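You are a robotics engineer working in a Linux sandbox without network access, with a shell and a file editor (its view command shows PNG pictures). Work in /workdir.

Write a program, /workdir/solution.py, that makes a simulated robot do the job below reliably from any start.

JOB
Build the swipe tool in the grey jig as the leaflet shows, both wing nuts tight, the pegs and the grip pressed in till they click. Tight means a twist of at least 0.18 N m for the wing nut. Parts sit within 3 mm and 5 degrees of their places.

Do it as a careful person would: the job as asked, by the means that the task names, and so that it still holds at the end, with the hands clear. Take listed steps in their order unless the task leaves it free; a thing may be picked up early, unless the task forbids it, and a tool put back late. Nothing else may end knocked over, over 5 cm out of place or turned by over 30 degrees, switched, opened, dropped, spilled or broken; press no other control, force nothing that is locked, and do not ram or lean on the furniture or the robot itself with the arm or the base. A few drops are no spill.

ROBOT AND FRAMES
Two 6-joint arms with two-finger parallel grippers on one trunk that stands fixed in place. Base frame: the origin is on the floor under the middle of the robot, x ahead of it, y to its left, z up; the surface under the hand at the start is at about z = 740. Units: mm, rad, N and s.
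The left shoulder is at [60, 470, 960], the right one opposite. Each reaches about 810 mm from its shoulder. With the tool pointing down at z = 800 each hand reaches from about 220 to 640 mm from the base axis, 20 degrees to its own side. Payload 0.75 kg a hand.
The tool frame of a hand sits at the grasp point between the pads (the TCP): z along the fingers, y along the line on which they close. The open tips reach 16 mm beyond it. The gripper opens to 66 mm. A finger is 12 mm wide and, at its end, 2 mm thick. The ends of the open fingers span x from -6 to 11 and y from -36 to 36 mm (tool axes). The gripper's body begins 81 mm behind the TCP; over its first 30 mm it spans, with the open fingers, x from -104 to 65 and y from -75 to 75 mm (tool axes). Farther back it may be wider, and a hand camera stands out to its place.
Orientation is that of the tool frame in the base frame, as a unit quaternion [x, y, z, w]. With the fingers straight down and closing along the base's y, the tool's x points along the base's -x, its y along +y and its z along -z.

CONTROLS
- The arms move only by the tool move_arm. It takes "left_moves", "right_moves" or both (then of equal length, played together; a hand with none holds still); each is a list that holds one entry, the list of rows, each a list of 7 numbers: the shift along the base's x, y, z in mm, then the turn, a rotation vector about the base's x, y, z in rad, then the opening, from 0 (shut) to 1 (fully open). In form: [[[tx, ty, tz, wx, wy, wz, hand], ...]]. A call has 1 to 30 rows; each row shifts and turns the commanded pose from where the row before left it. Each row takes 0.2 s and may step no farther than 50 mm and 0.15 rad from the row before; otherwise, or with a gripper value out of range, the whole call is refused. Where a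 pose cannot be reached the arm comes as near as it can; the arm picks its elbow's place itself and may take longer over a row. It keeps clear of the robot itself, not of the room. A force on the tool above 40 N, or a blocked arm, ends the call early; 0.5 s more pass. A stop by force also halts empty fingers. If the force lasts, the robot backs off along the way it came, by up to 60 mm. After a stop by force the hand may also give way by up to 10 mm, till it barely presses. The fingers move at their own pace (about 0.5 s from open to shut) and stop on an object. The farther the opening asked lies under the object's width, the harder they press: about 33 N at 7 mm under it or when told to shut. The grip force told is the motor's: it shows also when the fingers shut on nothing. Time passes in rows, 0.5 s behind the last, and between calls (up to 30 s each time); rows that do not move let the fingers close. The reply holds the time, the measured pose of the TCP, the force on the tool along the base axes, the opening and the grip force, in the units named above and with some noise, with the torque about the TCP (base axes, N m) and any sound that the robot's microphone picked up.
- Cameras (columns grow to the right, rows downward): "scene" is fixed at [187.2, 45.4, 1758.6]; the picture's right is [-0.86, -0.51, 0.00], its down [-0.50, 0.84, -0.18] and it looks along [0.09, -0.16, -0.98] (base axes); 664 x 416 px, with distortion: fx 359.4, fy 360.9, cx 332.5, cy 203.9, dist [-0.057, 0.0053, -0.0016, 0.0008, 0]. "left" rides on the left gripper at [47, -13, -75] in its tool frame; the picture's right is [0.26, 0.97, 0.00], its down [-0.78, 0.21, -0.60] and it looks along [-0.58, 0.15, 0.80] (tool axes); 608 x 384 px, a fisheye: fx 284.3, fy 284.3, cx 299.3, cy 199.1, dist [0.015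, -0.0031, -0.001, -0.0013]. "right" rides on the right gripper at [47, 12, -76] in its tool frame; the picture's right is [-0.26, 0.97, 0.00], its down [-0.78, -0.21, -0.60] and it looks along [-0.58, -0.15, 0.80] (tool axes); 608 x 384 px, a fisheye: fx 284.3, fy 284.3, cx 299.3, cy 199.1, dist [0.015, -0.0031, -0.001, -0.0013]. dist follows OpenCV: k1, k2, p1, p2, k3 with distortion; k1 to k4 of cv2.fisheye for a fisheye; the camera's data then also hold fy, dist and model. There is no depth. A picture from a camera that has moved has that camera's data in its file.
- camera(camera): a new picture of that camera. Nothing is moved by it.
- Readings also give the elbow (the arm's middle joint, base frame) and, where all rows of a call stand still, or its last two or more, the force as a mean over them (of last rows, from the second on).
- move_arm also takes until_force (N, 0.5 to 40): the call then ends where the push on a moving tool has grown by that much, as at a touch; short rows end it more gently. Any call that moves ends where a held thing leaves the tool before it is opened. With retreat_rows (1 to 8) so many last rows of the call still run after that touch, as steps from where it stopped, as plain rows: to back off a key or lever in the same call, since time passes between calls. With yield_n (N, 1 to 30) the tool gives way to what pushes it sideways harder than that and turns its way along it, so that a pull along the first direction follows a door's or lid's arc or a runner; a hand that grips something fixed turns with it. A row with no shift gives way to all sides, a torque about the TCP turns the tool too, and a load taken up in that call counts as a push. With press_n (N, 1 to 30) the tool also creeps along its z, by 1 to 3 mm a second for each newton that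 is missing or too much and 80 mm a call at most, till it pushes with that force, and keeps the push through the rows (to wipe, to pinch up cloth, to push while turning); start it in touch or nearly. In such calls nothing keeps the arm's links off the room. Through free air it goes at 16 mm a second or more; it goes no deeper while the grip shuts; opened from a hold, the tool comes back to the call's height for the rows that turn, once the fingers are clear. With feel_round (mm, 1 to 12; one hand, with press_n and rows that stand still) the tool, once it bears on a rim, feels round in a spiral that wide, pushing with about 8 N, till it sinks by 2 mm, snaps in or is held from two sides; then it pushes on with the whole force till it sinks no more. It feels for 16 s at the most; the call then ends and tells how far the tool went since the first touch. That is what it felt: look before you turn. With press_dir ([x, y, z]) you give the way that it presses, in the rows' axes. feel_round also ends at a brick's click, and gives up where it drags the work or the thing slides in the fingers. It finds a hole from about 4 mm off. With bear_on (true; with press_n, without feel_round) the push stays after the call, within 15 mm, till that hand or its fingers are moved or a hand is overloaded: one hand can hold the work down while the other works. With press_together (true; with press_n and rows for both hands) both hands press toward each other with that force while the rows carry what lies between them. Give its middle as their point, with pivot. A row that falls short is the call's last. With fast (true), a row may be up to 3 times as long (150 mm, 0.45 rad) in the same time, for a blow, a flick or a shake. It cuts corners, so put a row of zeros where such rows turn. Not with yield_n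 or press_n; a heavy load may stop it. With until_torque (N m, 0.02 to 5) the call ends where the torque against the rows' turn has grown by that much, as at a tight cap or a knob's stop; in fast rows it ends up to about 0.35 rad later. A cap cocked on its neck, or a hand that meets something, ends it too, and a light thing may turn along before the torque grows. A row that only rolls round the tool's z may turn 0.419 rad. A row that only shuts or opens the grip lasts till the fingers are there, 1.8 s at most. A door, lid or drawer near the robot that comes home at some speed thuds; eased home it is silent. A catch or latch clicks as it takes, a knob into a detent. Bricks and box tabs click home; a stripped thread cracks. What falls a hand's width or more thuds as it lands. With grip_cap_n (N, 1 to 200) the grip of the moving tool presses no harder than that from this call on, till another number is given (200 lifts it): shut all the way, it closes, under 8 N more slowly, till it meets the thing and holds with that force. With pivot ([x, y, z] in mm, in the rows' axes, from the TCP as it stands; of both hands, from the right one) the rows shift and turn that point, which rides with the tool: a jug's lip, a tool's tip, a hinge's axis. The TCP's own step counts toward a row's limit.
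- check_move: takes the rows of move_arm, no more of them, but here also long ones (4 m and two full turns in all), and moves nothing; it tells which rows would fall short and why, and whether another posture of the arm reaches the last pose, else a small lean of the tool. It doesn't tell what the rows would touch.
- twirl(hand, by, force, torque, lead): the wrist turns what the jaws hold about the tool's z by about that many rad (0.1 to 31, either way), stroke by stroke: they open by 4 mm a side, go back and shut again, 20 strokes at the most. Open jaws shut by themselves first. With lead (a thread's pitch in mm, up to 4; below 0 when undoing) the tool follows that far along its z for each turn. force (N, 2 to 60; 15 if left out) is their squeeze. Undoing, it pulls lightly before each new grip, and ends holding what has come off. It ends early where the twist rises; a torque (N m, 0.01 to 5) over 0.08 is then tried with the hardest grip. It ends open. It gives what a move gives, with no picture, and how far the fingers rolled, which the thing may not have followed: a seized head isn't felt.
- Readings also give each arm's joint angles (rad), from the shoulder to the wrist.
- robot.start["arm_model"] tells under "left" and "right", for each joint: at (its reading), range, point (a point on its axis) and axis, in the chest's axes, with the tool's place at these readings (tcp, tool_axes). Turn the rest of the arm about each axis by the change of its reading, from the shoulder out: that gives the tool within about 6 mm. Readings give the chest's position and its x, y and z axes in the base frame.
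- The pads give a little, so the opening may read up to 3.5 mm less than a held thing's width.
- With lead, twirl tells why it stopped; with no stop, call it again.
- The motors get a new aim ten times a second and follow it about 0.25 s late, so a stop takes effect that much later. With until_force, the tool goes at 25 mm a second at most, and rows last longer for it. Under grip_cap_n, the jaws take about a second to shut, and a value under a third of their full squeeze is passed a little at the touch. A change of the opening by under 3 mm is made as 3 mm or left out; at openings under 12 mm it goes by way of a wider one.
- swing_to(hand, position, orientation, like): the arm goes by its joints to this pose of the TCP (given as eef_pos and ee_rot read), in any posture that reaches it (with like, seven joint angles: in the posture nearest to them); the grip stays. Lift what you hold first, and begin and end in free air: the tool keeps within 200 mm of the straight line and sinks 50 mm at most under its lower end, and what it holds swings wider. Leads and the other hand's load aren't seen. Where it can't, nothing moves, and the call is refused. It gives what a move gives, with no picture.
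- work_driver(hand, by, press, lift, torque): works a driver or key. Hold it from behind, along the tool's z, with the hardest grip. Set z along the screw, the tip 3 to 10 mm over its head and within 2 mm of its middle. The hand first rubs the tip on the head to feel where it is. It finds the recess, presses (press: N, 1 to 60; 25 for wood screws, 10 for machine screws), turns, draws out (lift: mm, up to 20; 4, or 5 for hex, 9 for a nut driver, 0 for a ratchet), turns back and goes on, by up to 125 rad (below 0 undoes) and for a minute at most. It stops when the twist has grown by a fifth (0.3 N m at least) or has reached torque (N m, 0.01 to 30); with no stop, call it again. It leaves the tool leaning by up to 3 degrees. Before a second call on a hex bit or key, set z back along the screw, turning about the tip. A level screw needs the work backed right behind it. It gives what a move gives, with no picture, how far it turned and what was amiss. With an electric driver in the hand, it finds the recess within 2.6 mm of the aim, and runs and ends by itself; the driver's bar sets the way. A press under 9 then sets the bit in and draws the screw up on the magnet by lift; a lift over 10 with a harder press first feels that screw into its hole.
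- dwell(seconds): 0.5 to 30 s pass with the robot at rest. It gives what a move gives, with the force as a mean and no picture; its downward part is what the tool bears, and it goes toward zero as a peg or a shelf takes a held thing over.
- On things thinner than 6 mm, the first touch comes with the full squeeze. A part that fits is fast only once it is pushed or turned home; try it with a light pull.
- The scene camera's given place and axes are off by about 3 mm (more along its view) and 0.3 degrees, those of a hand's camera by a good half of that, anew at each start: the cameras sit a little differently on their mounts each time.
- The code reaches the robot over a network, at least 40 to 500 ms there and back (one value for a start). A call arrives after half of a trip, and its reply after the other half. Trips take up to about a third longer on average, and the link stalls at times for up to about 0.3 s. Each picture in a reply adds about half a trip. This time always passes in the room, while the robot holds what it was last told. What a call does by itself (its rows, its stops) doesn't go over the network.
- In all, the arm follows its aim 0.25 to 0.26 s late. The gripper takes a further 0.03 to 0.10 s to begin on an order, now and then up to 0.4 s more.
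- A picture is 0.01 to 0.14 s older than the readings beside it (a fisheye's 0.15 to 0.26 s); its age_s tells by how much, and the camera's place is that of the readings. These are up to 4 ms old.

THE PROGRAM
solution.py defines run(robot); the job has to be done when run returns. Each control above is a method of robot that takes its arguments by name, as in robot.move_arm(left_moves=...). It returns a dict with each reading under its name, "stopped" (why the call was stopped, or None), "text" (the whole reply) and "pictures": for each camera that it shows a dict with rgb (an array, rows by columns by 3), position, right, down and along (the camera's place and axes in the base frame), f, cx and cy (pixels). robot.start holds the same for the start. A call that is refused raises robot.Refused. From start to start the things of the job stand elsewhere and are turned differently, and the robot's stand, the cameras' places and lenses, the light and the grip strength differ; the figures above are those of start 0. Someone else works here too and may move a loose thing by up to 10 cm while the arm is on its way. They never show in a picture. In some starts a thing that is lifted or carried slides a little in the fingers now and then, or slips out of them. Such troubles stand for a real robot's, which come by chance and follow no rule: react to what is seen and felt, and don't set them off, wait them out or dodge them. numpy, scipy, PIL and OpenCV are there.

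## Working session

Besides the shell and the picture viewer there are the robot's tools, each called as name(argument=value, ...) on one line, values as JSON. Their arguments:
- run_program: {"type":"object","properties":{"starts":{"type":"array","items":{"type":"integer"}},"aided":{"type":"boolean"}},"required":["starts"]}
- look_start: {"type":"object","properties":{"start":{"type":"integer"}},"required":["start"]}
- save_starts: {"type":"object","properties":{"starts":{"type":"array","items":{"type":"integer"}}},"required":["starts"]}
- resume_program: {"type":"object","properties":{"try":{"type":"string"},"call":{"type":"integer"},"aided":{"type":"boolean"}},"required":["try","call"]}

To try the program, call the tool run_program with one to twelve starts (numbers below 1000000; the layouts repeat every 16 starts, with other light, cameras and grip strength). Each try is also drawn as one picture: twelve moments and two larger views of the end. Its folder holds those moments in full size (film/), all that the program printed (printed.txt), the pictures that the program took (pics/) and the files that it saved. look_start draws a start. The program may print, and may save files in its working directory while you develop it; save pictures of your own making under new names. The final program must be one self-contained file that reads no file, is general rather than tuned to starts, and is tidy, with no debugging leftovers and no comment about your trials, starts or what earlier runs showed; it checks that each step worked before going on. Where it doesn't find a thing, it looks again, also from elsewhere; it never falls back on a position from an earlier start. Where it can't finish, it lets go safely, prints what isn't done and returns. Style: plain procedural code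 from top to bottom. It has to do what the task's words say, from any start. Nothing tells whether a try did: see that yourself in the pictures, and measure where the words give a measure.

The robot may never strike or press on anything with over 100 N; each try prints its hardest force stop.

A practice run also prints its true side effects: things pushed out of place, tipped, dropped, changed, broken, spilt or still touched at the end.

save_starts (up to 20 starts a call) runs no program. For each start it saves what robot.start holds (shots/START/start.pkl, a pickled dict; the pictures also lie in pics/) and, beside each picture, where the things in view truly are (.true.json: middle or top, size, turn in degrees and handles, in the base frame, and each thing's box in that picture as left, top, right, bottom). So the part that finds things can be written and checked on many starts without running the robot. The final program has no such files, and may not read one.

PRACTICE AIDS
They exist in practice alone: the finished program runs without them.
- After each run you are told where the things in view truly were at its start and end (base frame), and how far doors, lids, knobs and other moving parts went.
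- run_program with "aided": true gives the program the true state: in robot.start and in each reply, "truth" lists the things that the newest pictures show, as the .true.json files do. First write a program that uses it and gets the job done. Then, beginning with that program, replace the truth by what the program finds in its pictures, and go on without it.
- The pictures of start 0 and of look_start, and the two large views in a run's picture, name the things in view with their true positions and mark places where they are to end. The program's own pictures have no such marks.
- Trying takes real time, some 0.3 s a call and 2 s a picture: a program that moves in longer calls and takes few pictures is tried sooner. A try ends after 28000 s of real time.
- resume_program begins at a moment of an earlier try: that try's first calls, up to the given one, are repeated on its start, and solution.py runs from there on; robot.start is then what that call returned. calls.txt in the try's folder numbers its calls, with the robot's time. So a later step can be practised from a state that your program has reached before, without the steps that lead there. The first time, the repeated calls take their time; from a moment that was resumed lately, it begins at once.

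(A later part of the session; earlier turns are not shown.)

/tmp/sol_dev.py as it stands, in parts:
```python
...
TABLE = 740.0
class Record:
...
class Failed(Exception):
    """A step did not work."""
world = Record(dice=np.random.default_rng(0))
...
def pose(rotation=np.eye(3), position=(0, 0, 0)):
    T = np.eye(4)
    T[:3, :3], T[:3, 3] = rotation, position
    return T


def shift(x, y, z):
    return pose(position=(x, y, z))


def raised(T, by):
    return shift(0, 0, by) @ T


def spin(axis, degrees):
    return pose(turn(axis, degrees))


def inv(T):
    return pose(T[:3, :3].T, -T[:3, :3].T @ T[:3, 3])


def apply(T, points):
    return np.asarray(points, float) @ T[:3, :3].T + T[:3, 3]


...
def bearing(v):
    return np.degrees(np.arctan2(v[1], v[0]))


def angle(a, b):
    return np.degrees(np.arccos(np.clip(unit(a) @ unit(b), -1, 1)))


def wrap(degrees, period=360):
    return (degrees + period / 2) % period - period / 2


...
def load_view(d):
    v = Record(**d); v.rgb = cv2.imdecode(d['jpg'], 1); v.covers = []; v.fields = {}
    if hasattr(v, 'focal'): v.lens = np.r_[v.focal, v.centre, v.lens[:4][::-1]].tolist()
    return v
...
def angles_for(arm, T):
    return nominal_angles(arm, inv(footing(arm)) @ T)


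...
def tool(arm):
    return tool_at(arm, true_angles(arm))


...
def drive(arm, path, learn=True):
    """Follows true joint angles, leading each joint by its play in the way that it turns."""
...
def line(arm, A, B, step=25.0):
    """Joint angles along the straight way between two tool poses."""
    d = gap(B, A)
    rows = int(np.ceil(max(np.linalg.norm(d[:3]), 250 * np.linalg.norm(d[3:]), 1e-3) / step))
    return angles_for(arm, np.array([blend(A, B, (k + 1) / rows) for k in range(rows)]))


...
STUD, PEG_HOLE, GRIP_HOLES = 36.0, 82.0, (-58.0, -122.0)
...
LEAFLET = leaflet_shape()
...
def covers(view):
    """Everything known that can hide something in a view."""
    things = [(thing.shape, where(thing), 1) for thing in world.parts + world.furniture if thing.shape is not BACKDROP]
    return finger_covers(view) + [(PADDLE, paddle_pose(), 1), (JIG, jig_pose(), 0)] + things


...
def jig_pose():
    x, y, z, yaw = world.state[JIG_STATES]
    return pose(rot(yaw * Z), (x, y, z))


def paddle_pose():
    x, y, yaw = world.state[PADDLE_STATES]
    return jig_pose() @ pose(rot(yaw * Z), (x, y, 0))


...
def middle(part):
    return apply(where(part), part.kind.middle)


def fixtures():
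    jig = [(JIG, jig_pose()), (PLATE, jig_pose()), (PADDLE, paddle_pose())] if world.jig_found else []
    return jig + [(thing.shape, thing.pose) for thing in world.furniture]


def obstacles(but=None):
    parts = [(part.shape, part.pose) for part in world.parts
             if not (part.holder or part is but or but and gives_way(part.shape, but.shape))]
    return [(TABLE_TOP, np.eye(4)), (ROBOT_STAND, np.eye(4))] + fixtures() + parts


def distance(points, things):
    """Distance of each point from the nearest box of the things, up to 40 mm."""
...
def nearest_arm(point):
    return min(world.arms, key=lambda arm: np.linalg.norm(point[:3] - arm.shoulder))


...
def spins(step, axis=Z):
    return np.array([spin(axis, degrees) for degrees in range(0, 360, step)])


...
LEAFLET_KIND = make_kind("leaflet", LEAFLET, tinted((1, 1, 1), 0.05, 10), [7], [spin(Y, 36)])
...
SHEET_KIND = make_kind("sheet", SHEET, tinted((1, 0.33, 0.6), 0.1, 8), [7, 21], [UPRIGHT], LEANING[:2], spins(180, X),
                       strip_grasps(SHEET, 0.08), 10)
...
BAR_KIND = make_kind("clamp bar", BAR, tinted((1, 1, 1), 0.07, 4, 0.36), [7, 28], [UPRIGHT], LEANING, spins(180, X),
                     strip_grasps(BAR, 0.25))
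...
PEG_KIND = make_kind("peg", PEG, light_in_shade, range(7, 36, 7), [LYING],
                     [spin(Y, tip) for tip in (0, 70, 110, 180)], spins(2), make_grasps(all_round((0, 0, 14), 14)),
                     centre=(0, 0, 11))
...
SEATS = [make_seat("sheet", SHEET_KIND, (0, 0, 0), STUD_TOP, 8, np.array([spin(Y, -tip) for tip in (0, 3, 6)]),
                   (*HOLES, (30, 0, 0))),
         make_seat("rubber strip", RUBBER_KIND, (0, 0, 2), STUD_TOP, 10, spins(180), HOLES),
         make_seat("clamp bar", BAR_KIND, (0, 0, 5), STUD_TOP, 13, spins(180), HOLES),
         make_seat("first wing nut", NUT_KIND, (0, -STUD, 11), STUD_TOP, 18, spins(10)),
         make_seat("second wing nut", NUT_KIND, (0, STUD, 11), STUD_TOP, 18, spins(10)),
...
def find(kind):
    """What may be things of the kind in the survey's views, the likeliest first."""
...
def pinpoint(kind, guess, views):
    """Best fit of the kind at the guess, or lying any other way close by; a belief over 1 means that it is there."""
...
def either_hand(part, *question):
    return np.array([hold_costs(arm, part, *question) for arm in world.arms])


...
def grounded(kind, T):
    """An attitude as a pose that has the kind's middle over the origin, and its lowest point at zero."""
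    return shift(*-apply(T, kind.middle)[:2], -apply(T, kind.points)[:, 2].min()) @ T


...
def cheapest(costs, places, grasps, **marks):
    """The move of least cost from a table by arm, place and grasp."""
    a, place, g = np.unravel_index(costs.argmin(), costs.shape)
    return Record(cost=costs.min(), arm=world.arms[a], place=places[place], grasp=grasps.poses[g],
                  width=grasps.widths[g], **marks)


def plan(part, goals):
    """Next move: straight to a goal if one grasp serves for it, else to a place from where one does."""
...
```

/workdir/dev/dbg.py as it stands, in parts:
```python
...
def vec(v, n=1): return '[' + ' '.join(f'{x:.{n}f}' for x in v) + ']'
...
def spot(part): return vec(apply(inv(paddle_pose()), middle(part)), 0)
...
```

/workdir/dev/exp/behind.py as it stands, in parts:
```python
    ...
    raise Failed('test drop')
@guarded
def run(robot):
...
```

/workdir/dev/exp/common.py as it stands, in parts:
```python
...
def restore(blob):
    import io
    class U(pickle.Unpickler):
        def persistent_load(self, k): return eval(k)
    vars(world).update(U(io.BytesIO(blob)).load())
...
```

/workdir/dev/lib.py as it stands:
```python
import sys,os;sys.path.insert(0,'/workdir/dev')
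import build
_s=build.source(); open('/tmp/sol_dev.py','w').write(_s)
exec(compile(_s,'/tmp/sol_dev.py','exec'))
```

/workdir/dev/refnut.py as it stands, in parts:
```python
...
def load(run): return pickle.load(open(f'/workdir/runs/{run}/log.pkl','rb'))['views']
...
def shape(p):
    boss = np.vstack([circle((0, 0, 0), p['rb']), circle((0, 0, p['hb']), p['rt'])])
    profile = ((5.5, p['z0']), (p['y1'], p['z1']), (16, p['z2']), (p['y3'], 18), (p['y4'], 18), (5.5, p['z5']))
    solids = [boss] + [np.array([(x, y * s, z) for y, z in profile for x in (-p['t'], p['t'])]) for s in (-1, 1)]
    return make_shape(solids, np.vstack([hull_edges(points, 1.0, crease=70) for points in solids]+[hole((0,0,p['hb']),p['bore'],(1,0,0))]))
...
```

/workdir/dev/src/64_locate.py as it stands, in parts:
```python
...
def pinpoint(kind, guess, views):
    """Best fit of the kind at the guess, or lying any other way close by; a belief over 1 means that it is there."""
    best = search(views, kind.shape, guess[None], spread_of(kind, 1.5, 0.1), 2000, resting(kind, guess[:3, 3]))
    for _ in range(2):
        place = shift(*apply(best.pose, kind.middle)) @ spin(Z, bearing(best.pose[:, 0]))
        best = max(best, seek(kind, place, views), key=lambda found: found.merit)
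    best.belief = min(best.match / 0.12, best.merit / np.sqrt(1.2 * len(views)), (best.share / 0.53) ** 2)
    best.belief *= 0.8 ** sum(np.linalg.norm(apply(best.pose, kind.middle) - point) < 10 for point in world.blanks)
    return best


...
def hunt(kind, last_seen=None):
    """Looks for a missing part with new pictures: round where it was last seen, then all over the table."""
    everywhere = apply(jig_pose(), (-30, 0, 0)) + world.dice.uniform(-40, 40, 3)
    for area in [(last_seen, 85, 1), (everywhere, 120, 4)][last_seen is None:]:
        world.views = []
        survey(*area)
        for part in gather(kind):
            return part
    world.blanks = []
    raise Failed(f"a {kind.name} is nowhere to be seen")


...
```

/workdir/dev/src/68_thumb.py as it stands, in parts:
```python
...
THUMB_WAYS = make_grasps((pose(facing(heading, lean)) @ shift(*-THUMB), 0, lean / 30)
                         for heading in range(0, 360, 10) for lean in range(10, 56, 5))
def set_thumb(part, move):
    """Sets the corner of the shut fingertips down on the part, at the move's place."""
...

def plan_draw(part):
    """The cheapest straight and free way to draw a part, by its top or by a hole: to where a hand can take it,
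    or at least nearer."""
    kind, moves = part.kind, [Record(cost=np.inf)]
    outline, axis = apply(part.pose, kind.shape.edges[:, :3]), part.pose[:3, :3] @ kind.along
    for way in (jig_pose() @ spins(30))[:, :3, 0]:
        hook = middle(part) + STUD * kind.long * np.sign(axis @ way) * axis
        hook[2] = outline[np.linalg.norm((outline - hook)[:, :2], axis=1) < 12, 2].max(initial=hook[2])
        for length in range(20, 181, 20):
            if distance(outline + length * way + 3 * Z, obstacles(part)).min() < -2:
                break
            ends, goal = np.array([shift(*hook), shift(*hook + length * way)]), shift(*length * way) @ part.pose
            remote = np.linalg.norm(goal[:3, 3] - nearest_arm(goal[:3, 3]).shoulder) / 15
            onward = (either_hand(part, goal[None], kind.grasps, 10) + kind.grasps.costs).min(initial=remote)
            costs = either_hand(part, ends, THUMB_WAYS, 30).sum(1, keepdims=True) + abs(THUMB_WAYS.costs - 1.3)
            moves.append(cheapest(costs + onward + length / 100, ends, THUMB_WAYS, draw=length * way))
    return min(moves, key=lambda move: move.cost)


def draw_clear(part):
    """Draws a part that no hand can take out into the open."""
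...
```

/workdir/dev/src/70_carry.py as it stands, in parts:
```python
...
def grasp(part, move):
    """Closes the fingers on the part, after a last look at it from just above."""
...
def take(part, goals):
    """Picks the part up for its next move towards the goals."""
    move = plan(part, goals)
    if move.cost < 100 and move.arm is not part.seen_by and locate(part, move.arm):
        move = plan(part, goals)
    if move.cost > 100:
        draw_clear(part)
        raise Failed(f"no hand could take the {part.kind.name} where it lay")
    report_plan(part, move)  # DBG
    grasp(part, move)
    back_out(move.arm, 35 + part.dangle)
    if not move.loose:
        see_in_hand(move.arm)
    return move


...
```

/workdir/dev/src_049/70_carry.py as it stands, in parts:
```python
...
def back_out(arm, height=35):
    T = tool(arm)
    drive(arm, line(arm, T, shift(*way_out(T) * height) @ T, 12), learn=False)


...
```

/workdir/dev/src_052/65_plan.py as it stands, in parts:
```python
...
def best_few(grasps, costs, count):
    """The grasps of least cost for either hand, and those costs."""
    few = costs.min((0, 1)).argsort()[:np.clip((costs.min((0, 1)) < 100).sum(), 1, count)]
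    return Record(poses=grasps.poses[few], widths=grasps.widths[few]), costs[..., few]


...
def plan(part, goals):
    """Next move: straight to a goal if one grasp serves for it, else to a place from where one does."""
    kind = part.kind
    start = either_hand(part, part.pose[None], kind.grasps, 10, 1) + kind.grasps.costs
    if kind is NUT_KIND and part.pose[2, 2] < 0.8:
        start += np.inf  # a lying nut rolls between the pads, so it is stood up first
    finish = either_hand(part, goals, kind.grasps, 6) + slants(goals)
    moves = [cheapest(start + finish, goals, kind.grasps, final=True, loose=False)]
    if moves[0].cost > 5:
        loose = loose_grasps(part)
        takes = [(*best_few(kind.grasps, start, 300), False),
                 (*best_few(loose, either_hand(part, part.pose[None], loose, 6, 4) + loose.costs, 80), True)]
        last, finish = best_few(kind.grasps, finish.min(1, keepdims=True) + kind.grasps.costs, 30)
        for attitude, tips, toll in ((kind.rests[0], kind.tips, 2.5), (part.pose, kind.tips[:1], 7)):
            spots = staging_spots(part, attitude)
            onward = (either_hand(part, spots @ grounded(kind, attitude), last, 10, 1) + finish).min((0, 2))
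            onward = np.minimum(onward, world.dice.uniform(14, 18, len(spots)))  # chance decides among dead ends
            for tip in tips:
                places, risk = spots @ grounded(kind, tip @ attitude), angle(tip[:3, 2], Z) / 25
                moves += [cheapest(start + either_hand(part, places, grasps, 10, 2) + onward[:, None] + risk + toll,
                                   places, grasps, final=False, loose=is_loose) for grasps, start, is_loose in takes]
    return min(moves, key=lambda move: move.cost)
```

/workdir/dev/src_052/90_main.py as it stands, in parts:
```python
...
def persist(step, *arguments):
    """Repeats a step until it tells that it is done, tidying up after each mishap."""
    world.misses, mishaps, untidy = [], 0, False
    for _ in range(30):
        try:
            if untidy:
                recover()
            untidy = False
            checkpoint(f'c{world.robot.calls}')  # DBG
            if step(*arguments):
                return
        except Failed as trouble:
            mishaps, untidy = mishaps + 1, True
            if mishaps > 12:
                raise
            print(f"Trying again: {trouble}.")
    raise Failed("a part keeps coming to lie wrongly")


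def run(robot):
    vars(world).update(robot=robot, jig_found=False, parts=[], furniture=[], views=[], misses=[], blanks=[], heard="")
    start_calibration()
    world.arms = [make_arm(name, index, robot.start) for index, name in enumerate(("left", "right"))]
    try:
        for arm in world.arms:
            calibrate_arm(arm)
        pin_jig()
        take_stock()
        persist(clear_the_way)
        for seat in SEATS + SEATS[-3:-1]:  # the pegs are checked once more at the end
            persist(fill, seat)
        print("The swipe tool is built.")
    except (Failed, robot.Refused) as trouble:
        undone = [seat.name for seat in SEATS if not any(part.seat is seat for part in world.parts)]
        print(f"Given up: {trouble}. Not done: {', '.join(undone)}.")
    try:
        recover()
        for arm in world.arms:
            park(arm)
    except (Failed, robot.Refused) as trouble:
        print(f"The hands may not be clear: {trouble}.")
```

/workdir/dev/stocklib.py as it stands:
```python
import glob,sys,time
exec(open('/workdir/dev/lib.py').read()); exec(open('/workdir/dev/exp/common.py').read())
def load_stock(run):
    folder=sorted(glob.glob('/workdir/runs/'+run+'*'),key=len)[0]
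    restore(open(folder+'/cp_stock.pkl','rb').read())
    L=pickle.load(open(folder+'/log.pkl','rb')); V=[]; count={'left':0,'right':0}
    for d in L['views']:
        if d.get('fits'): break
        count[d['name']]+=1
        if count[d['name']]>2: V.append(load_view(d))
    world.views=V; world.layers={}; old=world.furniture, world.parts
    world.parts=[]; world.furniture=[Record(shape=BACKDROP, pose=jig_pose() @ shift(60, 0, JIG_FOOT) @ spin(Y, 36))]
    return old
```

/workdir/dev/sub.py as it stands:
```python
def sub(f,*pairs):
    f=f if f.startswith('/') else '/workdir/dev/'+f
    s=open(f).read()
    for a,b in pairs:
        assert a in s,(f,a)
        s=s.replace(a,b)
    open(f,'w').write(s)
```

```bash
cd /workdir/dev; cat > /tmp/a7.py <<'E'
exec(open('/workdir/dev/stocklib.py').read())
furn,parts=load_stock('055_start2006'); back=world.furniture
L=pickle.load(open('/workdir/runs/055_start2006/log.pkl','rb'))['views']; peg=parts[-2]
for name,F in (('leaflet',furn),('backdrop',back+furn[1:])):
    world.furniture=F; V=[load_view(d) for d in L[64:70]]
    for v in V: v.covers=covers(v)
    for n in (3,6): b=pinpoint(PEG_KIND,peg.pose,V[:n]); print(name,n,round(b.belief,2))
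E
python3 /tmp/a7.py; cat src/10_math.py | sed -n 1,80p; cat src/80_nut.py
```

```text
leaflet 3 1.32
leaflet 6 1.57
backdrop 3 0.65
backdrop 6 0.41
# ---------------------------------------------------------------- poses

def rot(vector):
    return cv2.Rodrigues(np.asarray(vector, float))[0]


def turn(axis, degrees):
    return rot(np.asarray(axis, float) * np.radians(degrees))


def pose(rotation=np.eye(3), position=(0, 0, 0)):
    T = np.eye(4)
    T[:3, :3], T[:3, 3] = rotation, position
    return T


def shift(x, y, z):
    return pose(position=(x, y, z))


def raised(T, by):
    return shift(0, 0, by) @ T


def spin(axis, degrees):
    return pose(turn(axis, degrees))


def inv(T):
    return pose(T[:3, :3].T, -T[:3, :3].T @ T[:3, 3])


def apply(T, points):
    return np.asarray(points, float) @ T[:3, :3].T + T[:3, 3]


def unit(v):
    return v / (np.sqrt(np.einsum("...i,...i", v, v))[..., None] + 1e-12)


def gap(A, B):
    """Shift and rotation vector that lead from pose B to pose A."""
    return np.r_[A[:3, 3] - B[:3, 3], Rotation.from_matrix(A[:3, :3] @ B[:3, :3].T).as_rotvec()]


def small(twist):
    """Pose of a shift and rotation vector, or a stack of such."""
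    T = np.zeros(twist.shape[:-1] + (4, 4))
    T[..., :3, :3] = Rotation.from_rotvec(twist[..., 3:].reshape(-1, 3)).as_matrix().reshape(T[..., :3, :3].shape)
    T[..., :3, 3], T[..., 3, 3] = twist[..., :3], 1
    return T


def blend(A, B, share):
    d = gap(B, A) * share
    return pose(rot(d[3:]) @ A[:3, :3], A[:3, 3] + d[:3])


def adjoint(T):
    """Carries a twist from the frame T to the frame that T is given in."""
    R = T[:3, :3]
    return np.block([[R, np.cross(T[:3, 3], R.T).T], [np.zeros((3, 3)), R]])


def facing(heading, lean=0.0, roll=0.0):
    """Tool pointing down, its tip leaning towards the heading (camera side low), all in degrees."""
    return turn(Z, heading) @ turn(Y, -lean) @ turn(X, roll) @ DOWN


def bearing(v):
    return np.degrees(np.arctan2(v[1], v[0]))


def angle(a, b):
    return np.degrees(np.arccos(np.clip(unit(a) @ unit(b), -1, 1)))


def wrap(degrees, period=360):
    return (degrees + period / 2) % period - period / 2
# ---------------------------------------------------------------- tightening a wing nut

FORK_WIDE, FORK, FORK_NARROW = 24.5, 21.0, 17.8
FORK_LEAD, FORK_POINT = 44.0, FINGERTIP + Z
SNUG, TIGHT = 0.21, 0.38


def on_stud(seat, level, yaw=0):
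    return paddle_pose() @ shift(*seat.place[:2, 3], level) @ spin(Z, yaw)


def fork_pose(R):
    """Tool pose of orientation R that has the half-open fingers like a fork astride a nut at the origin.
    A leaning fork sits lower and farther on, so that both fingers still meet the wings."""
    slant = R[:, 2] * (1, 1, 0)
    point = slant * (4.7 + 3.2 * (R[:, 0] @ unit(slant)) ** 2) + (9 - 4.3 * np.linalg.norm(slant)) * Z
    return pose(R, point - R @ FORK_POINT)


def orbits(part, seat):
    """For each arm and slant: fork poses all round the hand's own axis, and how far the wrist can roll on from each."""
    found, things = [], obstacles(part)
    for arm in world.arms:
        heading = outward(arm, middle(part)) - bearing(paddle_pose()[:, 0])
        for lean, aside in [(0, 0)] + [(lean, aside) for lean in range(4, 37, 4) for aside in (-30, 0, 30)]:
            grasps = np.array([fork_pose(facing(heading + aside, lean) @ roll[:3, :3]) for roll in spins(5)])
            tools = paddle_pose() @ raised(seat.place, 4) @ grasps
            angles, fine = angles_for(arm, tools), ease(arm, tools, FORK, things) > 1.5
            onward = fine & np.roll(fine, -1) & (abs(angles - np.roll(angles, -1, 0)).max(1) < 0.3)
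            found.append(Record(arm=arm, grasps=grasps, cost=2 * lean + 150 * max(0.9 - angles[:, 2].mean(), 0) ** 2,
                                spans=5 * np.array([np.r_[np.roll(onward, -k), False].argmin() for k in range(72)])))
    return found


def plan_stroke(part, options, wanted):
    """The cheapest stroke that turns the nut about as far as wanted. The lead is the angle between the closing line
    and the wings: the fingers come down between the wings, and meet them when the lead has shrunk."""
    best = Record(worth=-np.inf)
    for option in options:
        leads = (bearing(option.grasps[:, :2, 1].T) - bearing((inv(paddle_pose()) @ part.pose)[:, 1])) % 180
        progress = np.minimum(option.spans + FORK_LEAD - leads, wanted)
        worth = 80 * progress / wanted - option.cost - 0.3 * abs(leads - 85) - 25 * (option.arm is not part.seen_by)
        worth[(abs(leads - 90) > 25) | (progress < 40)] = -np.inf
        k = worth.argmax()
        if worth[k] > best.worth:
            idle = leads[k] - FORK_LEAD
            best = Record(worth=worth[k], arm=option.arm, grasp=option.grasps[k], idle=idle, span=idle + progress[k])
    if best.worth == -np.inf:
        raise Failed("no hand can turn the wing nut any farther")
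    return best


def steer(arm, movers, gain, target, roll=0.0, onward=0.0):
    """Rolls the wrist, while the given joints draw the fork to a target that moves onward; returns the miss."""
    T, aim, count = tool(arm), nominal_angles(arm, arm.command), len(movers)
    here = apply(T, FORK_POINT)
    wanted = gain * (target - here) + onward + here - apply(T @ spin(Z, roll), FORK_POINT)
    aim[movers] += np.linalg.solve(jacobian(arm, here)[:count, movers], wanted[:count])
    aim[5] += np.radians(roll)
    send(arm, [nominal_pose(arm, aim)] * 3)
    report_steer(arm, target + onward, roll)  # DBG
    return apply(tool(arm), FORK_POINT) - target - onward


def set_fork(arm, T):
    """Brings the fork down to T; returns the miss. The shoulder is left to its friction, which keeps the height."""
    set_fingers(arm, FORK_WIDE)
    travel(arm, raised(T, 28))
    drive(arm, line(arm, tool(arm), raised(T, 16), 5), learn=False)
    for step in range(7):
        miss = steer(arm, [1, 3, 4], 0.6, apply(T, FORK_POINT))
        if miss[2] < 1.2 or step > 1 and miss[2] > 6:
            break
    arm.opening = FORK
    send(arm, [nominal_pose(arm, nominal_angles(arm, arm.command) - arm.play * (0, 0.5, 0, 0, 0, 0))])
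    return miss


def turn_nut(part, seat, stroke, snug):
    """One stroke, cut short when the nut is tight or the fork strays or slips; returns the highest torque and the
    nut's expected turn."""
    def target(roll):
        return apply(base @ fork_pose(stroke.grasp[:3, :3] @ turn(Z, roll)), FORK_POINT)

    arm, base, turned, torque, peak = stroke.arm, on_stud(seat, height(part, seat)), 0, 0, 0
    miss = set_fork(arm, base @ stroke.grasp)
    with suppress(Failed):
        while turned < stroke.span and np.linalg.norm(miss) < 7 and (peak < 0.25 or peak - 0.13 < torque < TIGHT):
            arm.opening, step = (FORK_NARROW, 8) if snug or peak > SNUG else (FORK, 20)
            step = min(max(step, min(stroke.idle - 10 - turned, 20)), stroke.span - turned)
            miss = steer(arm, [3, 4], 0.4, target(turned), step, target(turned + step) - target(turned))
            turned, torque = turned + step, -np.array(world.reply[arm.name + "_torque"]) @ tool(arm)[:3, 2]
            peak = max(peak, torque)
    report_stroke(stroke, turned, torque, miss)  # DBG
    set_fingers(arm, FORK + 8)
    send(arm, [arm.command @ spin(Z, -15)])
    drive(arm, line(arm, tool(arm), tool(arm) @ shift(0, 0, -30), 10), learn=False)
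    part.seen_by = arm
    return peak, max(turned - stroke.idle, 0)


def see_nut(part, seat, turned):
    """Finds how the nut stands after a turn by about so much; returns how far it has truly turned."""
    def yaw(T):
        return bearing((inv(paddle_pose()) @ T)[:, 0])

    before, level = yaw(part.pose), height(part, seat)
    unsettle_paddle()
    set_fingers(part.seen_by, 50)
    view = look(part.seen_by)
    guesses = [on_stud(seat, level - turned / 360, before - turned + more) for more in range(-36, 73, 4)]
    found = max((judge([view], NUT, fit([view], NUT, T, doubt(T, 0.5, 0.5, 0.3, 5))) for T in guesses),
                key=lambda found: found.merit)
    report_nut(part, view, found, turned, before)  # DBG
    part.pose = found.pose
    if found.match < 0.14 and not (locate(part, part.seen_by) and engaged(part, seat)):
        raise Failed("the wing nut is not to be seen on its stud")
    turned, seen = turned + wrap(before - yaw(part.pose) - turned, 180), height(part, seat)
    part.pose = on_stud(seat, max(0.7 * (level - turned / 360) + 0.3 * seen, seat.place[2, 3]), yaw(part.pose))
    return turned


def tighten(part, seat):
    """Turns the nut stroke by stroke, until it is down on the bar and has stood the torque."""
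    def is_down():
        return height(part, seat) < seat.place[2, 3] + 0.8

    options, best, stalls = orbits(part, seat), SNUG * is_down(), 0
    for _ in range(40):
        torque, turned = turn_nut(part, seat, plan_stroke(part, options, 70 if best >= SNUG else 270), best >= SNUG)
        stalls = stalls + 1 if abs(see_nut(part, seat, turned)) < 15 else 0
        best = max(torque, best * (stalls > 0)) * is_down()
        if best >= TIGHT - 0.02 * min(stalls, 2):
            part.fast = True
            return
    raise Failed("the wing nut does not get tight")
```

```bash
cd /workdir/dev; cat > /tmp/e2.py <<'E'
from sub import sub
s=open('src/68_thumb.py').read()
s=s[:s.index('def plan_draw')]+'''def touches(part, outline, way):
    """Where the fingertips can be set down to slide a part along a way: on its top, at a hole if it has one,
    or better just behind it. With each point come its costs by hand and slant."""
    centre, axis = middle(part), part.pose[:3, :3] @ part.kind.along
    top = centre + STUD * part.kind.long * np.sign(axis @ way) * axis
    top[2] = outline[np.linalg.norm((outline - top)[:, :2], axis=1) < 12, 2].max(initial=top[2])
    in_line = (outline - centre)[abs((outline - centre) @ np.cross(Z, way)) < 8]
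    behind = np.r_[(centre + ((in_line @ way).min() - 14) * way)[:2], max(outline[:, 2].min(), TABLE) + 2.5]
    unsure = abs(wrap(bearing(way) - bearing(axis), 90)) / 5 + 100 * (distance(behind, obstacles(part)) > 6)
    return [(top, either_hand(part, shift(*top)[None], THUMB_WAYS, 12) + abs(THUMB_WAYS.costs - 1.3) + 9),
            (behind, either_hand(None, shift(*behind)[None], THUMB_WAYS, 12) + THUMB_WAYS.costs + unsure)]


def plan_slide(part):
    """The cheapest straight and free way to slide a part: to where a hand can take it, or at least nearer."""
    kind, things, moves = part.kind, obstacles(part), [Record(cost=np.inf)]
    outline = apply(part.pose, kind.shape.edges[:, :3])
    for way in (jig_pose() @ spins(30))[:, :3, 0]:
        starts, en_route = touches(part, outline, way), [0, 0]
        for length in range(20, 181, 20):
            if distance(outline + length * way + 3 * Z, things).min() < min(distance(outline, things).min(), 0) - 2:
                break
            goal = shift(*length * way) @ part.pose
            remote = np.linalg.norm(goal[:3, 3] - nearest_arm(goal[:3, 3]).shoulder) / 15
            onward = (either_hand(part, goal[None], kind.grasps, 10) + kind.grasps.costs).min(initial=remote)
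            for k, (point, costs) in enumerate(starts):
                stop = shift(*point + length * way)
                en_route[k] = np.maximum(en_route[k], either_hand(part, stop[None], THUMB_WAYS, 0))
                moves.append(cheapest(costs + en_route[k] + onward + length / 100, [shift(*point)], THUMB_WAYS,
                                      slide=(length + 10) * way))
    return min(moves, key=lambda move: move.cost)


def slides_clear(part):
    """Slides a part that is hard to take out into the open; tells whether there was a way."""
    move = plan_slide(part)
    if move.cost > 100:
        return False
    world.misses.append(move.place @ move.grasp)
    set_thumb(part, move)
    arm, T = move.arm, raised(tool(move.arm), -9)
    drive(arm, np.vstack([angles_for(arm, T), line(arm, T, shift(*move.slide) @ T, 6)]), learn=False)
    print('   drawn', vec(apply(inv(paddle_pose()), move.place[:3, 3]), 0), vec(move.slide, 0), vec((tool(arm) - T)[:3, 3], 0), vec(world.reply[arm.name + '_wrist_force'], 0))  # DBG
    back_out(arm)
    return True
'''
open('src/68_thumb.py','w').write(s)
sub('src/70_carry.py',('''    if move.cost > 100:
        draw_clear(part)
        raise Failed(f"no hand could take the {part.kind.name} where it lay")
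''','''    elusive = part.kind.long and middle(part)[2] < TABLE + 16 and len(world.misses) % 4 == 3
    if (elusive or move.cost > 100) and slides_clear(part):
        raise Failed(f"the {part.kind.name} had to be slid clear")
    if move.cost > 100:
        raise Failed(f"no hand gets at the {part.kind.name}")
'''))
sub('src/64_locate.py',('''    best.belief *= 0.8 ** sum(''','''    best.belief *= world.lenience * (0.85 if kind.long else 1)
    best.belief *= 0.8 ** sum('''),
('''    world.blanks = []
''','''    world.blanks, world.lenience = [], min(world.lenience + 0.1, 1.4)
'''))
sub('src/90_main.py',('''    world.misses, mishaps, untidy = [], 0, False
    for _ in range(30):''','''    world.misses, world.lenience, mishaps, untidy = [], 1, 0, False
    for _ in range(40):'''),('mishaps > 12','mishaps > 16'),
('''    vars(world).update(robot=robot, jig_found=False, parts=[], furniture=[], views=[], misses=[], blanks=[], heard="")
''','''    vars(world).update(robot=robot, jig_found=False, parts=[], furniture=[], views=[], misses=[], blanks=[], heard="",
                       lenience=1)
'''))
sub('dbg.py',('blanks=[], heard="")','blanks=[], heard="", lenience=1)'))
E
PYTHONPATH=. python3 /tmp/e2.py
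cat > /tmp/t9.py <<'E'
exec(open('/workdir/dev/stocklib.py').read())
def show(run,part):
    t=time.time(); g=plan(part,paddle_pose()@[s for s in SEATS if s.kind is part.kind][0].goals); m=plan_slide(part)
    leaf=[apply(inv(jig_pose())@f.pose,[(0,-150,0),(0,150,0)])[:,0].round() for f in world.furniture if f.shape is LEAFLET]
    print(run,part.kind.name,round(jig_pose()[0,3]),spot(part),'leaflet',leaf,'grasp',round(g.cost,1),'slide',round(m.cost,1),*( (m.arm.name,vec(apply(inv(paddle_pose()),m.place[:3,3]),0),vec(m.slide,0),round(angle(m.grasp[:3,2],-Z)),round(bearing(m.grasp[:3,2]))) if m.cost<100 else ()),round(time.time()-t,1),flush=True)
if sys.argv[1]=='a':
  for run,cp,kind in [('161','s0',SHEET_KIND),('163','s0',SHEET_KIND),('170','s0',SHEET_KIND),('170','s2',BAR_KIND)]:
    restore(open(f'/workdir/runs/050_start{run}/cp_{cp}.pkl','rb').read())
    part=[p for p in world.parts if p.kind is kind][0]
    if kind is BAR_KIND: world.parts=[p for p in world.parts if p.kind is not SHEET_KIND]
    show(run,part)
else:
    furn,parts=load_stock('055_start2009'); world.furniture=find(LEAFLET_KIND)[:1]+furn[1:]; world.parts=parts; part=parts[0]
    part.pose=paddle_pose()@shift(50.5,-6,-12)@spin(Y,17)@shift(-16,0,-1); show('2009',part)
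    part.pose=paddle_pose()@shift(54,-66,-12.5)@spin(Y,16)@shift(-16,0,-1); show('2009',part)
    for run in ('048_start130','051_start180'):
        restore(open(f'/workdir/runs/{run}/cp_stock.pkl','rb').read()); part=world.parts[0]
        part.pose=paddle_pose()@shift(58,0,-13)@spin(Y,14)@shift(-16,0,-1); show(run,part)
        part.pose=paddle_pose()@shift(48,0,-11)@spin(Y,18)@shift(-16,0,-1); show(run,part)
E
python3 /tmp/t9.py a > /tmp/o1 & python3 /tmp/t9.py b > /tmp/o2; wait; cat /tmp/o1 /tmp/o2
```

```text
161 sheet 496 [53 10 -12] leaflet [array([102., 107.])] grasp inf slide 20.0 left [53 -69 -18] [-2 190 0] 35 -80 2.8
163 sheet 491 [64 34 -20] leaflet [array([120., 106.])] grasp inf slide 26.4 right [64 -2 -20] [2 -150 0] 30 10 2.3
170 sheet 546 [66 15 -20] leaflet [array([133., 171.])] grasp inf slide 24.2 left [65 51 -20] [1 190 0] 30 -50 1.0
170 clamp bar 546 [68 0 -16] leaflet [array([133., 171.])] grasp inf slide 15.8 left [70 36 -13] [1 190 0] 40 -50 1.2
2009 sheet 497 [50 -6 -12] leaflet [array([79., 50.])] grasp inf slide 47.2 left [50 73 -19] [0 -30 0] 20 -30 2.0
2009 sheet 497 [54 -66 -12] leaflet [array([79., 50.])] grasp 20.1 slide 41.6 right [54 13 -19] [2 -190 0] 30 70 2.3
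048_start130 sheet 590 [58 -0 -13] leaflet [array([170., 180.])] grasp inf slide 51.5 right [58 -79 -18] [0 30 0] 30 30 0.9
048_start130 sheet 590 [48 -0 -11] leaflet [array([170., 180.])] grasp inf slide 52.6 right [48 -79 -18] [0 30 0] 25 20 1.0
051_start180 sheet 546 [58 -0 -13] leaflet [array([125., 123.])] grasp inf slide 48.3 right [58 -79 -18] [0 30 0] 20 20 1.3
051_start180 sheet 546 [48 -0 -11] leaflet [array([125., 123.])] grasp 37.7 slide 47.8 right [48 -79 -18] [0 30 0] 15 20 1.5
```

```bash
cd /workdir/dev; cat > /tmp/e3.py <<'E'
from sub import sub
sub('src/68_thumb.py',('''def plan_slide(part):''','''def prospect(part, slide):
    """Cost of taking a part after a slide, whether it keeps its slant or comes down flat on the table."""
    kind, before, after = part.kind, middle(part), middle(part) + slide
    flat = shift(*after[:2], TABLE) @ spin(Z, bearing(part.pose[:, 1]) - 90) @ grounded(kind, kind.rests[0])
    costs = either_hand(part, np.array([shift(*slide) @ part.pose, flat]), kind.grasps, 10) + kind.grasps.costs
    costs += 6 * (distance(apply(flat, kind.shape.edges[:, :3]) + 3 * Z, obstacles(part)).min() < 0)
    was, now = [np.linalg.norm(point - nearest_arm(point).shoulder) for point in (before, after)]
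    return costs.min(initial=55 + (now - was) / 5)


def plan_slide(part):'''),
('''            goal = shift(*length * way) @ part.pose
            remote = np.linalg.norm(goal[:3, 3] - nearest_arm(goal[:3, 3]).shoulder) / 15
            onward = (either_hand(part, goal[None], kind.grasps, 10) + kind.grasps.costs).min(initial=remote)
''','''            onward = prospect(part, length * way) + length / 100
'''),
('''                moves.append(cheapest(costs + en_route[k] + onward + length / 100, [shift(*point)], THUMB_WAYS,
''','''                moves.append(cheapest(costs + en_route[k] + onward, [shift(*point)], THUMB_WAYS,
'''),
('''    kind, things, moves = part.kind, obstacles(part), [Record(cost=np.inf)]
    outline = apply(part.pose, kind.shape.edges[:, :3])
''','''    outline, things, moves = apply(part.pose, part.shape.edges[:, :3]), obstacles(part), [Record(cost=np.inf)]
'''),('range(20, 181, 20)','range(20, 221, 20)'))
E
PYTHONPATH=. python3 /tmp/e3.py
python3 /tmp/t9.py a > /tmp/o1 & python3 /tmp/t9.py b > /tmp/o2; wait; cat /tmp/o1 /tmp/o2
```

```text
161 sheet 496 [53 10 -12] leaflet [array([102., 107.])] grasp inf slide 15.0 left [53 -69 -18] [-2 190 0] 35 -80 4.8
163 sheet 491 [64 34 -20] leaflet [array([120., 106.])] grasp inf slide 21.0 right [64 -45 -19] [-1 70 0] 30 50 4.0
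170 sheet 546 [66 15 -20] leaflet [array([133., 171.])] grasp inf slide 23.7 left [65 51 -20] [1 150 0] 30 -50 1.8
170 clamp bar 546 [68 0 -16] leaflet [array([133., 171.])] grasp inf slide 15.7 left [70 36 -13] [2 210 0] 40 -50 1.8
2009 sheet 497 [50 -6 -12] leaflet [array([79., 50.])] grasp inf slide 26.7 right [50 -42 -7] [1 -130 0] 35 70 2.9
2009 sheet 497 [54 -66 -12] leaflet [array([79., 50.])] grasp 20.1 slide 18.8 right [54 13 -19] [1 -70 0] 30 70 2.8
048_start130 sheet 590 [58 -0 -13] leaflet [array([170., 180.])] grasp inf slide 59.5 right [58 -79 -18] [0 30 0] 30 30 1.0
048_start130 sheet 590 [48 -0 -11] leaflet [array([170., 180.])] grasp inf slide 59.6 right [48 -36 -6] [-0 -70 0] 40 50 1.0
051_start180 sheet 546 [58 -0 -13] leaflet [array([125., 123.])] grasp inf slide 26.9 right [58 -36 -9] [-1 -130 0] 35 60 1.6
051_start180 sheet 546 [48 -0 -11] leaflet [array([125., 123.])] grasp 37.7 slide 26.9 right [48 -36 -6] [-1 -130 0] 35 60 1.9
```

```bash
cd /workdir/dev; cat > /tmp/t10.py <<'E'
exec(open('/workdir/dev/stocklib.py').read())
def show(part):
    outline=apply(part.pose, part.shape.edges[:, :3]); things=obstacles(part); print(spot(part), round(jig_pose()[0,3]), round(jig_pose()[1,3]))
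    for way in (jig_pose()[:3,1], -jig_pose()[:3,1], -jig_pose()[:3,0]):
        S=touches(part,outline,way); print(' way',vec(way,0),'room',vec([distance(outline+l*way+3*Z,things).min() for l in range(20,221,20)],0),'prospect',vec([prospect(part,l*way) for l in range(20,221,20)],0))
        for p,c in S:
            e=0; out=[]
            for l in range(20,221,20):
                e=np.maximum(e,either_hand(part,shift(*p+l*way)[None],THUMB_WAYS,0)); out.append((c+e).min((1,2)))
            print('    ',vec(c.min((1,2))),'left',vec(np.array(out)[:,0],0),'right',vec(np.array(out)[:,1],0))
furn,parts=load_stock('055_start2009'); world.furniture=find(LEAFLET_KIND)[:1]+furn[1:]; world.parts=parts; part=parts[0]
part.pose=paddle_pose()@shift(50.5,-6,-12)@spin(Y,17)@shift(-16,0,-1); show(part)
for run in ('048_start130','051_start180','051_start186'):
    restore(open(f'/workdir/runs/{run}/cp_stock.pkl','rb').read()); part=world.parts[0]
    part.pose=paddle_pose()@shift(58,0,-13)@spin(Y,14)@shift(-16,0,-1); show(part)
E
python3 /tmp/t10.py
```

```text
[50 -6 -12] 497 -21
 way [-0 1 0] room [-7 -8 -9 -10 -11 -12 -13 -14 -15 -16 -17] prospect [58 57 54 51 49 47 44 42 40 38 36]
     [9.6 9.6] left [10 10 10 10 10 10 10 10 10 10 10] right [11 11 inf inf inf inf inf inf inf inf inf]
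     [inf 1.0] left [inf inf inf inf inf inf inf inf inf inf inf] right [2 2 2 3 5 inf inf inf inf inf inf]
 way [0 -1 -0] room [-4 -3 -1 0 2 2 3 3 3 3 2] prospect [52 50 48 19 17 16 17 19 35 34 32]
     [10.5 9.5] left [inf inf inf inf inf inf inf inf inf inf inf] right [10 10 10 10 10 10 10 10 10 10 10]
     [1.2 inf] left [3 3 inf inf inf inf inf inf inf inf inf] right [inf inf inf inf inf inf inf inf inf inf inf]
 way [-1 -0 -0] room [-3 -6 -6 -6 -6 -6 -6 -6 -6 -6 -6] prospect [52 49 47 44 42 39 37 34 32 30 28]
     [10.5 9.5] left [inf inf inf inf inf inf inf inf inf inf inf] right [10 inf inf inf inf inf inf inf inf inf inf]
     [inf inf] left [inf inf inf inf inf inf inf inf inf inf inf] right [inf inf inf inf inf inf inf inf inf inf inf]
[58 -0 -13] 590 -75
 way [0 1 0] room [3 3 3 3 3 3 3 3 3 3 3] prospect [57 59 62 63 61 59 56 54 52 50 48]
     [inf 11.4] left [inf inf inf inf inf inf inf inf inf inf inf] right [inf inf inf inf inf inf inf inf inf inf inf]
     [inf 1.5] left [inf inf inf inf inf inf inf inf inf inf inf] right [2 3 5 inf inf inf inf inf inf inf inf]
 way [-0 -1 -0] room [3 3 3 -7 -7 -7 -7 -7 -7 -7 -4] prospect [53 51 49 47 45 44 42 41 39 38 37]
     [inf 9.6] left [inf inf inf inf inf inf inf inf inf inf inf] right [10 10 10 10 inf inf inf inf inf inf inf]
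     [inf inf] left [inf inf inf inf inf inf inf inf inf inf inf] right [inf inf inf inf inf inf inf inf inf inf inf]
 way [-1 0 -0] room [-3 -5 -6 -6 -6 -6 -6 -6 -6 -6 -6] prospect [52 49 46 43 40 37 34 31 28 26 23]
     [inf 9.6] left [inf inf inf inf inf inf inf inf inf inf inf] right [10 inf inf inf inf inf inf inf inf inf inf]
     [inf inf] left [inf inf inf inf inf inf inf inf inf inf inf] right [inf inf inf inf inf inf inf inf inf inf inf]
[58 -0 -13] 546 -86
 way [0 1 0] room [3 3 3 3 3 3 3 3 3 3 3] prospect [57 60 62 65 64 61 59 57 14 13 11]
     [inf 9.7] left [inf inf inf inf inf inf inf inf inf inf inf] right [10 inf inf inf inf inf inf inf inf inf inf]
     [inf 1.0] left [inf inf inf inf inf inf inf inf inf inf inf] right [2 2 2 2 3 3 inf inf inf inf inf]
 way [-0 -1 -0] room [3 3 3 3 2 2 2 0 -5 -5 -5] prospect [53 51 49 19 18 16 16 18 19 37 36]
     [inf 9.5] left [inf inf inf inf inf inf inf inf inf inf inf] right [10 10 10 10 10 10 10 10 10 10 10]
     [inf inf] left [inf inf inf inf inf inf inf inf inf inf inf] right [inf inf inf inf inf inf inf inf inf inf inf]
 way [-1 0 -0] room [-3 -5 -6 -6 -6 -6 -6 -6 -6 -6 -6] prospect [52 49 46 43 40 37 35 32 29 27 25]
     [inf 9.5] left [inf inf inf inf inf inf inf inf inf inf inf] right [10 inf inf inf inf inf inf inf inf inf inf]
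     [inf 2.1] left [inf inf inf inf inf inf inf inf inf inf inf] right [3 3 inf inf inf inf inf inf inf inf inf]
[58 -0 -13] 547 23
 way [0 1 0] room [3 3 3 3 3 3 3 3 3 3 3] prospect [53 50 48 20 19 17 16 16 10 10 10]
     [9.6 inf] left [10 10 10 10 10 10 10 10 10 10 10] right [inf inf inf inf inf inf inf inf inf inf inf]
     [inf inf] left [inf inf inf inf inf inf inf inf inf inf inf] right [inf inf inf inf inf inf inf inf inf inf inf]
 way [-0 -1 -0] room [-5 3 2 3 2 1 2 -2 2 2 2] prospect [57 56 53 51 49 46 44 42 40 38 37]
     [inf 9.9] left [inf inf inf inf inf inf inf inf inf inf inf] right [10 12 inf inf inf inf inf inf inf inf inf]
     [1.4 inf] left [2 2 4 6 inf inf inf inf inf inf inf] right [inf inf inf inf inf inf inf inf inf inf inf]
 way [-1 0 -0] room [-3 -5 -6 -6 -6 -6 -6 -6 -6 -6 -6] prospect [52 49 46 44 41 38 36 33 31 28 26]
     [inf 9.9] left [inf inf inf inf inf inf inf inf inf inf inf] right [11 inf inf inf inf inf inf inf inf inf inf]
     [inf inf] left [inf inf inf inf inf inf inf inf inf inf inf] right [inf inf inf inf inf inf inf inf inf inf inf]
```

```bash
cd /workdir/dev; cat > /tmp/e4.py <<'E'
from sub import sub
s=open('src/68_thumb.py').read()
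a,b=s.index('def plan_slide'),s.index('def slides_clear')
s=s[:a]+'''def plan_slide(part):
    """The cheapest straight and free way to slide a part: to where a hand can take it, or at least towards there."""
    outline, things, moves = apply(part.pose, part.shape.edges[:, :3]), obstacles(part), [Record(cost=np.inf)]
    for way in (jig_pose() @ spins(30))[:, :3, 0]:
        room = np.array([distance(outline + length * way + 3 * Z, things).min() for length in range(0, 221, 20)])
        lengths = 20 * np.flatnonzero(np.minimum.accumulate(room) > min(room[0], 0) - 2)[1:]
        prospects = np.array([prospect(part, length * way) for length in lengths])
        for point, costs, toll in touches(part, outline, way):
            en_route = 0
            for length in lengths:
                en_route = np.maximum(en_route, either_hand(part, shift(*point + length * way)[None], THUMB_WAYS, 0))
                onward = (prospects + abs(lengths - length) / 10).min()
                moves.append(cheapest(costs + en_route + toll * length + onward, [shift(*point)], THUMB_WAYS,
                                      slide=(length + 12) * way))
    return min(moves, key=lambda move: move.cost)


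'''+s[b:]
open('src/68_thumb.py','w').write(s)
sub('src/68_thumb.py',('With each point come its costs by hand and slant.','With each point come its costs by hand and slant, and a toll for each millimetre.'),
('abs(THUMB_WAYS.costs - 1.3) + 9),','abs(THUMB_WAYS.costs - 1.3) + 5, 0.08),'),('THUMB_WAYS.costs + unsure)]','THUMB_WAYS.costs + unsure, 0.01)]'))
sub('src/65_plan.py',('''    kind = part.kind
    start = either_hand(part, part.pose[None], kind.grasps, 10, 1) + kind.grasps.costs
''','''    kind, firm, graze = part.kind, Record(**vars(part.kind.grasps)), 1
    if kind is SHEET_KIND:  # where it leans, the table holds up the lower finger, so the hand has to lean less
        firm.poses, graze = shift(*kind.middle) @ spin(Y, 8 * part.pose[2, 0]) @ shift(*-kind.middle) @ firm.poses, 4
    start = either_hand(part, part.pose[None], firm, 10, graze) + firm.costs
'''),('either_hand(part, goals, kind.grasps, 6)','either_hand(part, goals, firm, 6)'),('goals, kind.grasps, final=True','goals, firm, final=True'),
('best_few(kind.grasps, start, 300)','best_few(firm, start, 300)'),('best_few(kind.grasps, finish.min(1, keepdims=True) + kind.grasps.costs, 30)','best_few(firm, finish.min(1, keepdims=True) + firm.costs, 30)'))
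E
PYTHONPATH=. python3 /tmp/e4.py
sed -i "s/'grasp',round(g.cost,1),/'grasp',round(g.cost,1),g.arm.name,g.final,g.loose,vec(apply(g.grasp,PAD),0),round(angle(g.grasp[:3,2],-Z)),/" /tmp/t9.py
python3 /tmp/t9.py a > /tmp/o1 & python3 /tmp/t9.py b > /tmp/o2; wait; cat /tmp/o1 /tmp/o2
```

```text
161 sheet 496 [53 10 -12] leaflet [array([102., 107.])] grasp 13.4 left True False [16 29 7] 30 slide 15.0 left [53 -69 -18] [-2 192 0] 35 -80 3.9
163 sheet 491 [64 34 -20] leaflet [array([120., 106.])] grasp inf left True False [16 1 2] 45 slide 18.7 left [64 113 -19] [1 -112 0] 35 -60 3.6
170 sheet 546 [66 15 -20] leaflet [array([133., 171.])] grasp inf left True False [16 1 2] 45 slide 22.5 right [65 -64 -19] [0 32 0] 40 40 1.6
170 clamp bar 546 [68 0 -16] leaflet [array([133., 171.])] grasp inf left True False [-0 -1 2] 45 slide 16.3 left [68 80 -17] [-1 -92 0] 45 -60 1.7
2009 sheet 497 [50 -6 -12] leaflet [array([79., 50.])] grasp inf left True False [16 1 2] 45 slide 26.6 left [50 73 -19] [1 -52 0] 25 -20 9.2
2009 sheet 497 [54 -66 -12] leaflet [array([79., 50.])] grasp 19.8 right True False [16 -45 7] 50 slide 18.8 right [54 13 -19] [1 -72 0] 30 70 6.8
048_start130 sheet 590 [58 -0 -13] leaflet [array([170., 180.])] grasp inf left True False [16 1 2] 45 slide 59.2 right [58 -36 -9] [-28 -16 0] 40 50 1.0
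048_start130 sheet 590 [48 -0 -11] leaflet [array([170., 180.])] grasp inf left True False [16 1 2] 45 slide 59.4 right [48 -36 -6] [-16 -28 0] 40 50 1.1
051_start180 sheet 546 [58 -0 -13] leaflet [array([125., 123.])] grasp inf left True False [16 1 2] 45 slide 24.3 right [58 -79 -18] [1 132 0] 35 60 1.7
051_start180 sheet 546 [48 -0 -11] leaflet [array([125., 123.])] grasp 38.0 right False True [14 -54 8] 27 slide 26.3 right [48 -79 -18] [1 92 0] 20 30 1.9
```

```bash
cd /workdir/dev; cat > /tmp/e5.py <<'E'
from sub import sub
sub('src/68_thumb.py',('''    outline, things, moves = apply(part.pose, part.shape.edges[:, :3]), obstacles(part), [Record(cost=np.inf)]''','''    outline, moves = apply(part.pose, part.shape.edges[:, :3]), [Record(cost=np.inf)]'''),
('3 * Z, things).min() for length','3 * Z, fixtures()).min() for length'))
sub('exp/behind.py',('''@guarded''','''real_hunt, LOST = hunt, []
def hunt(*a):
    try: return real_hunt(*a)
    except Failed:
        LOST.append(1)
        if len(LOST) > 1: raise RuntimeError('lost')
        raise
@guarded'''))
E
PYTHONPATH=. python3 /tmp/e5.py; cat src/68_thumb.py; python3 build.py behind
```

```text
# ---------------------------------------------------------------- working with the shut fingertips

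THUMB = FINGERTIP + 5 * X
THUMB_WAYS = make_grasps((pose(facing(heading, lean)) @ shift(*-THUMB), 0, lean / 30)
                         for heading in range(0, 360, 10) for lean in range(10, 56, 5))


def set_thumb(part, move):
    """Sets the corner of the shut fingertips down on the part, at the move's place."""
    if move.cost > 100:
        raise Failed(f"no hand gets at the {part.kind.name}")
    arm, T = move.arm, move.place @ move.grasp
    print(stamp(), 'thumb', arm.name[0], f'cost {move.cost:.1f} lean {angle(T[:3, 2], -Z):.0f} q2 {angles_for(arm, T)[2]:.2f}')  # DBG
    set_fingers(arm, 30)
    travel(arm, raised(T, 20))
    look(arm)
    set_fingers(arm, 0, rows=5)
    poise(arm, T, THUMB, 0.8)
    feel_down(arm, 10)
    print('   at top', vec(apply(tool(arm), THUMB) - move.place[:3, 3]))  # DBG


def touches(part, outline, way):
    """Where the fingertips can be set down to slide a part along a way: on its top, at a hole if it has one,
    or better just behind it. With each point come its costs by hand and slant, and a toll for each millimetre."""
    centre, axis = middle(part), part.pose[:3, :3] @ part.kind.along
    top = centre + STUD * part.kind.long * np.sign(axis @ way) * axis
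    top[2] = outline[np.linalg.norm((outline - top)[:, :2], axis=1) < 12, 2].max(initial=top[2])
    in_line = (outline - centre)[abs((outline - centre) @ np.cross(Z, way)) < 8]
    behind = np.r_[(centre + ((in_line @ way).min() - 14) * way)[:2], max(outline[:, 2].min(), TABLE) + 2.5]
    unsure = abs(wrap(bearing(way) - bearing(axis), 90)) / 5 + 100 * (distance(behind, obstacles(part)) > 6)
    return [(top, either_hand(part, shift(*top)[None], THUMB_WAYS, 12) + abs(THUMB_WAYS.costs - 1.3) + 5, 0.08),
            (behind, either_hand(None, shift(*behind)[None], THUMB_WAYS, 12) + THUMB_WAYS.costs + unsure, 0.01)]


def prospect(part, slide):
    """Cost of taking a part after a slide, whether it keeps its slant or comes down flat on the table."""
    kind, before, after = part.kind, middle(part), middle(part) + slide
    flat = shift(*after[:2], TABLE) @ spin(Z, bearing(part.pose[:, 1]) - 90) @ grounded(kind, kind.rests[0])
    costs = either_hand(part, np.array([shift(*slide) @ part.pose, flat]), kind.grasps, 10) + kind.grasps.costs
    costs += 6 * (distance(apply(flat, kind.shape.edges[:, :3]) + 3 * Z, obstacles(part)).min() < 0)
    was, now = [np.linalg.norm(point - nearest_arm(point).shoulder) for point in (before, after)]
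    return costs.min(initial=55 + (now - was) / 5)


def plan_slide(part):
    """The cheapest straight and free way to slide a part: to where a hand can take it, or at least towards there."""
    outline, moves = apply(part.pose, part.shape.edges[:, :3]), [Record(cost=np.inf)]
    for way in (jig_pose() @ spins(30))[:, :3, 0]:
        room = np.array([distance(outline + length * way + 3 * Z, fixtures()).min() for length in range(0, 221, 20)])
        lengths = 20 * np.flatnonzero(np.minimum.accumulate(room) > min(room[0], 0) - 2)[1:]
        prospects = np.array([prospect(part, length * way) for length in lengths])
        for point, costs, toll in touches(part, outline, way):
            en_route = 0
            for length in lengths:
                en_route = np.maximum(en_route, either_hand(part, shift(*point + length * way)[None], THUMB_WAYS, 0))
                onward = (prospects + abs(lengths - length) / 10).min()
                moves.append(cheapest(costs + en_route + toll * length + onward, [shift(*point)], THUMB_WAYS,
                                      slide=(length + 12) * way))
    return min(moves, key=lambda move: move.cost)


def slides_clear(part):
    """Slides a part that is hard to take out into the open; tells whether there was a way."""
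    move = plan_slide(part)
    if move.cost > 100:
        return False
    world.misses.append(move.place @ move.grasp)
    set_thumb(part, move)
    arm, T = move.arm, raised(tool(move.arm), -9)
    drive(arm, np.vstack([angles_for(arm, T), line(arm, T, shift(*move.slide) @ T, 6)]), learn=False)
    print('   drawn', vec(apply(inv(paddle_pose()), move.place[:3, 3]), 0), vec(move.slide, 0), vec((tool(arm) - T)[:3, 3], 0), vec(world.reply[arm.name + '_wrist_force'], 0))  # DBG
    back_out(arm)
    return True
2364 lines
```

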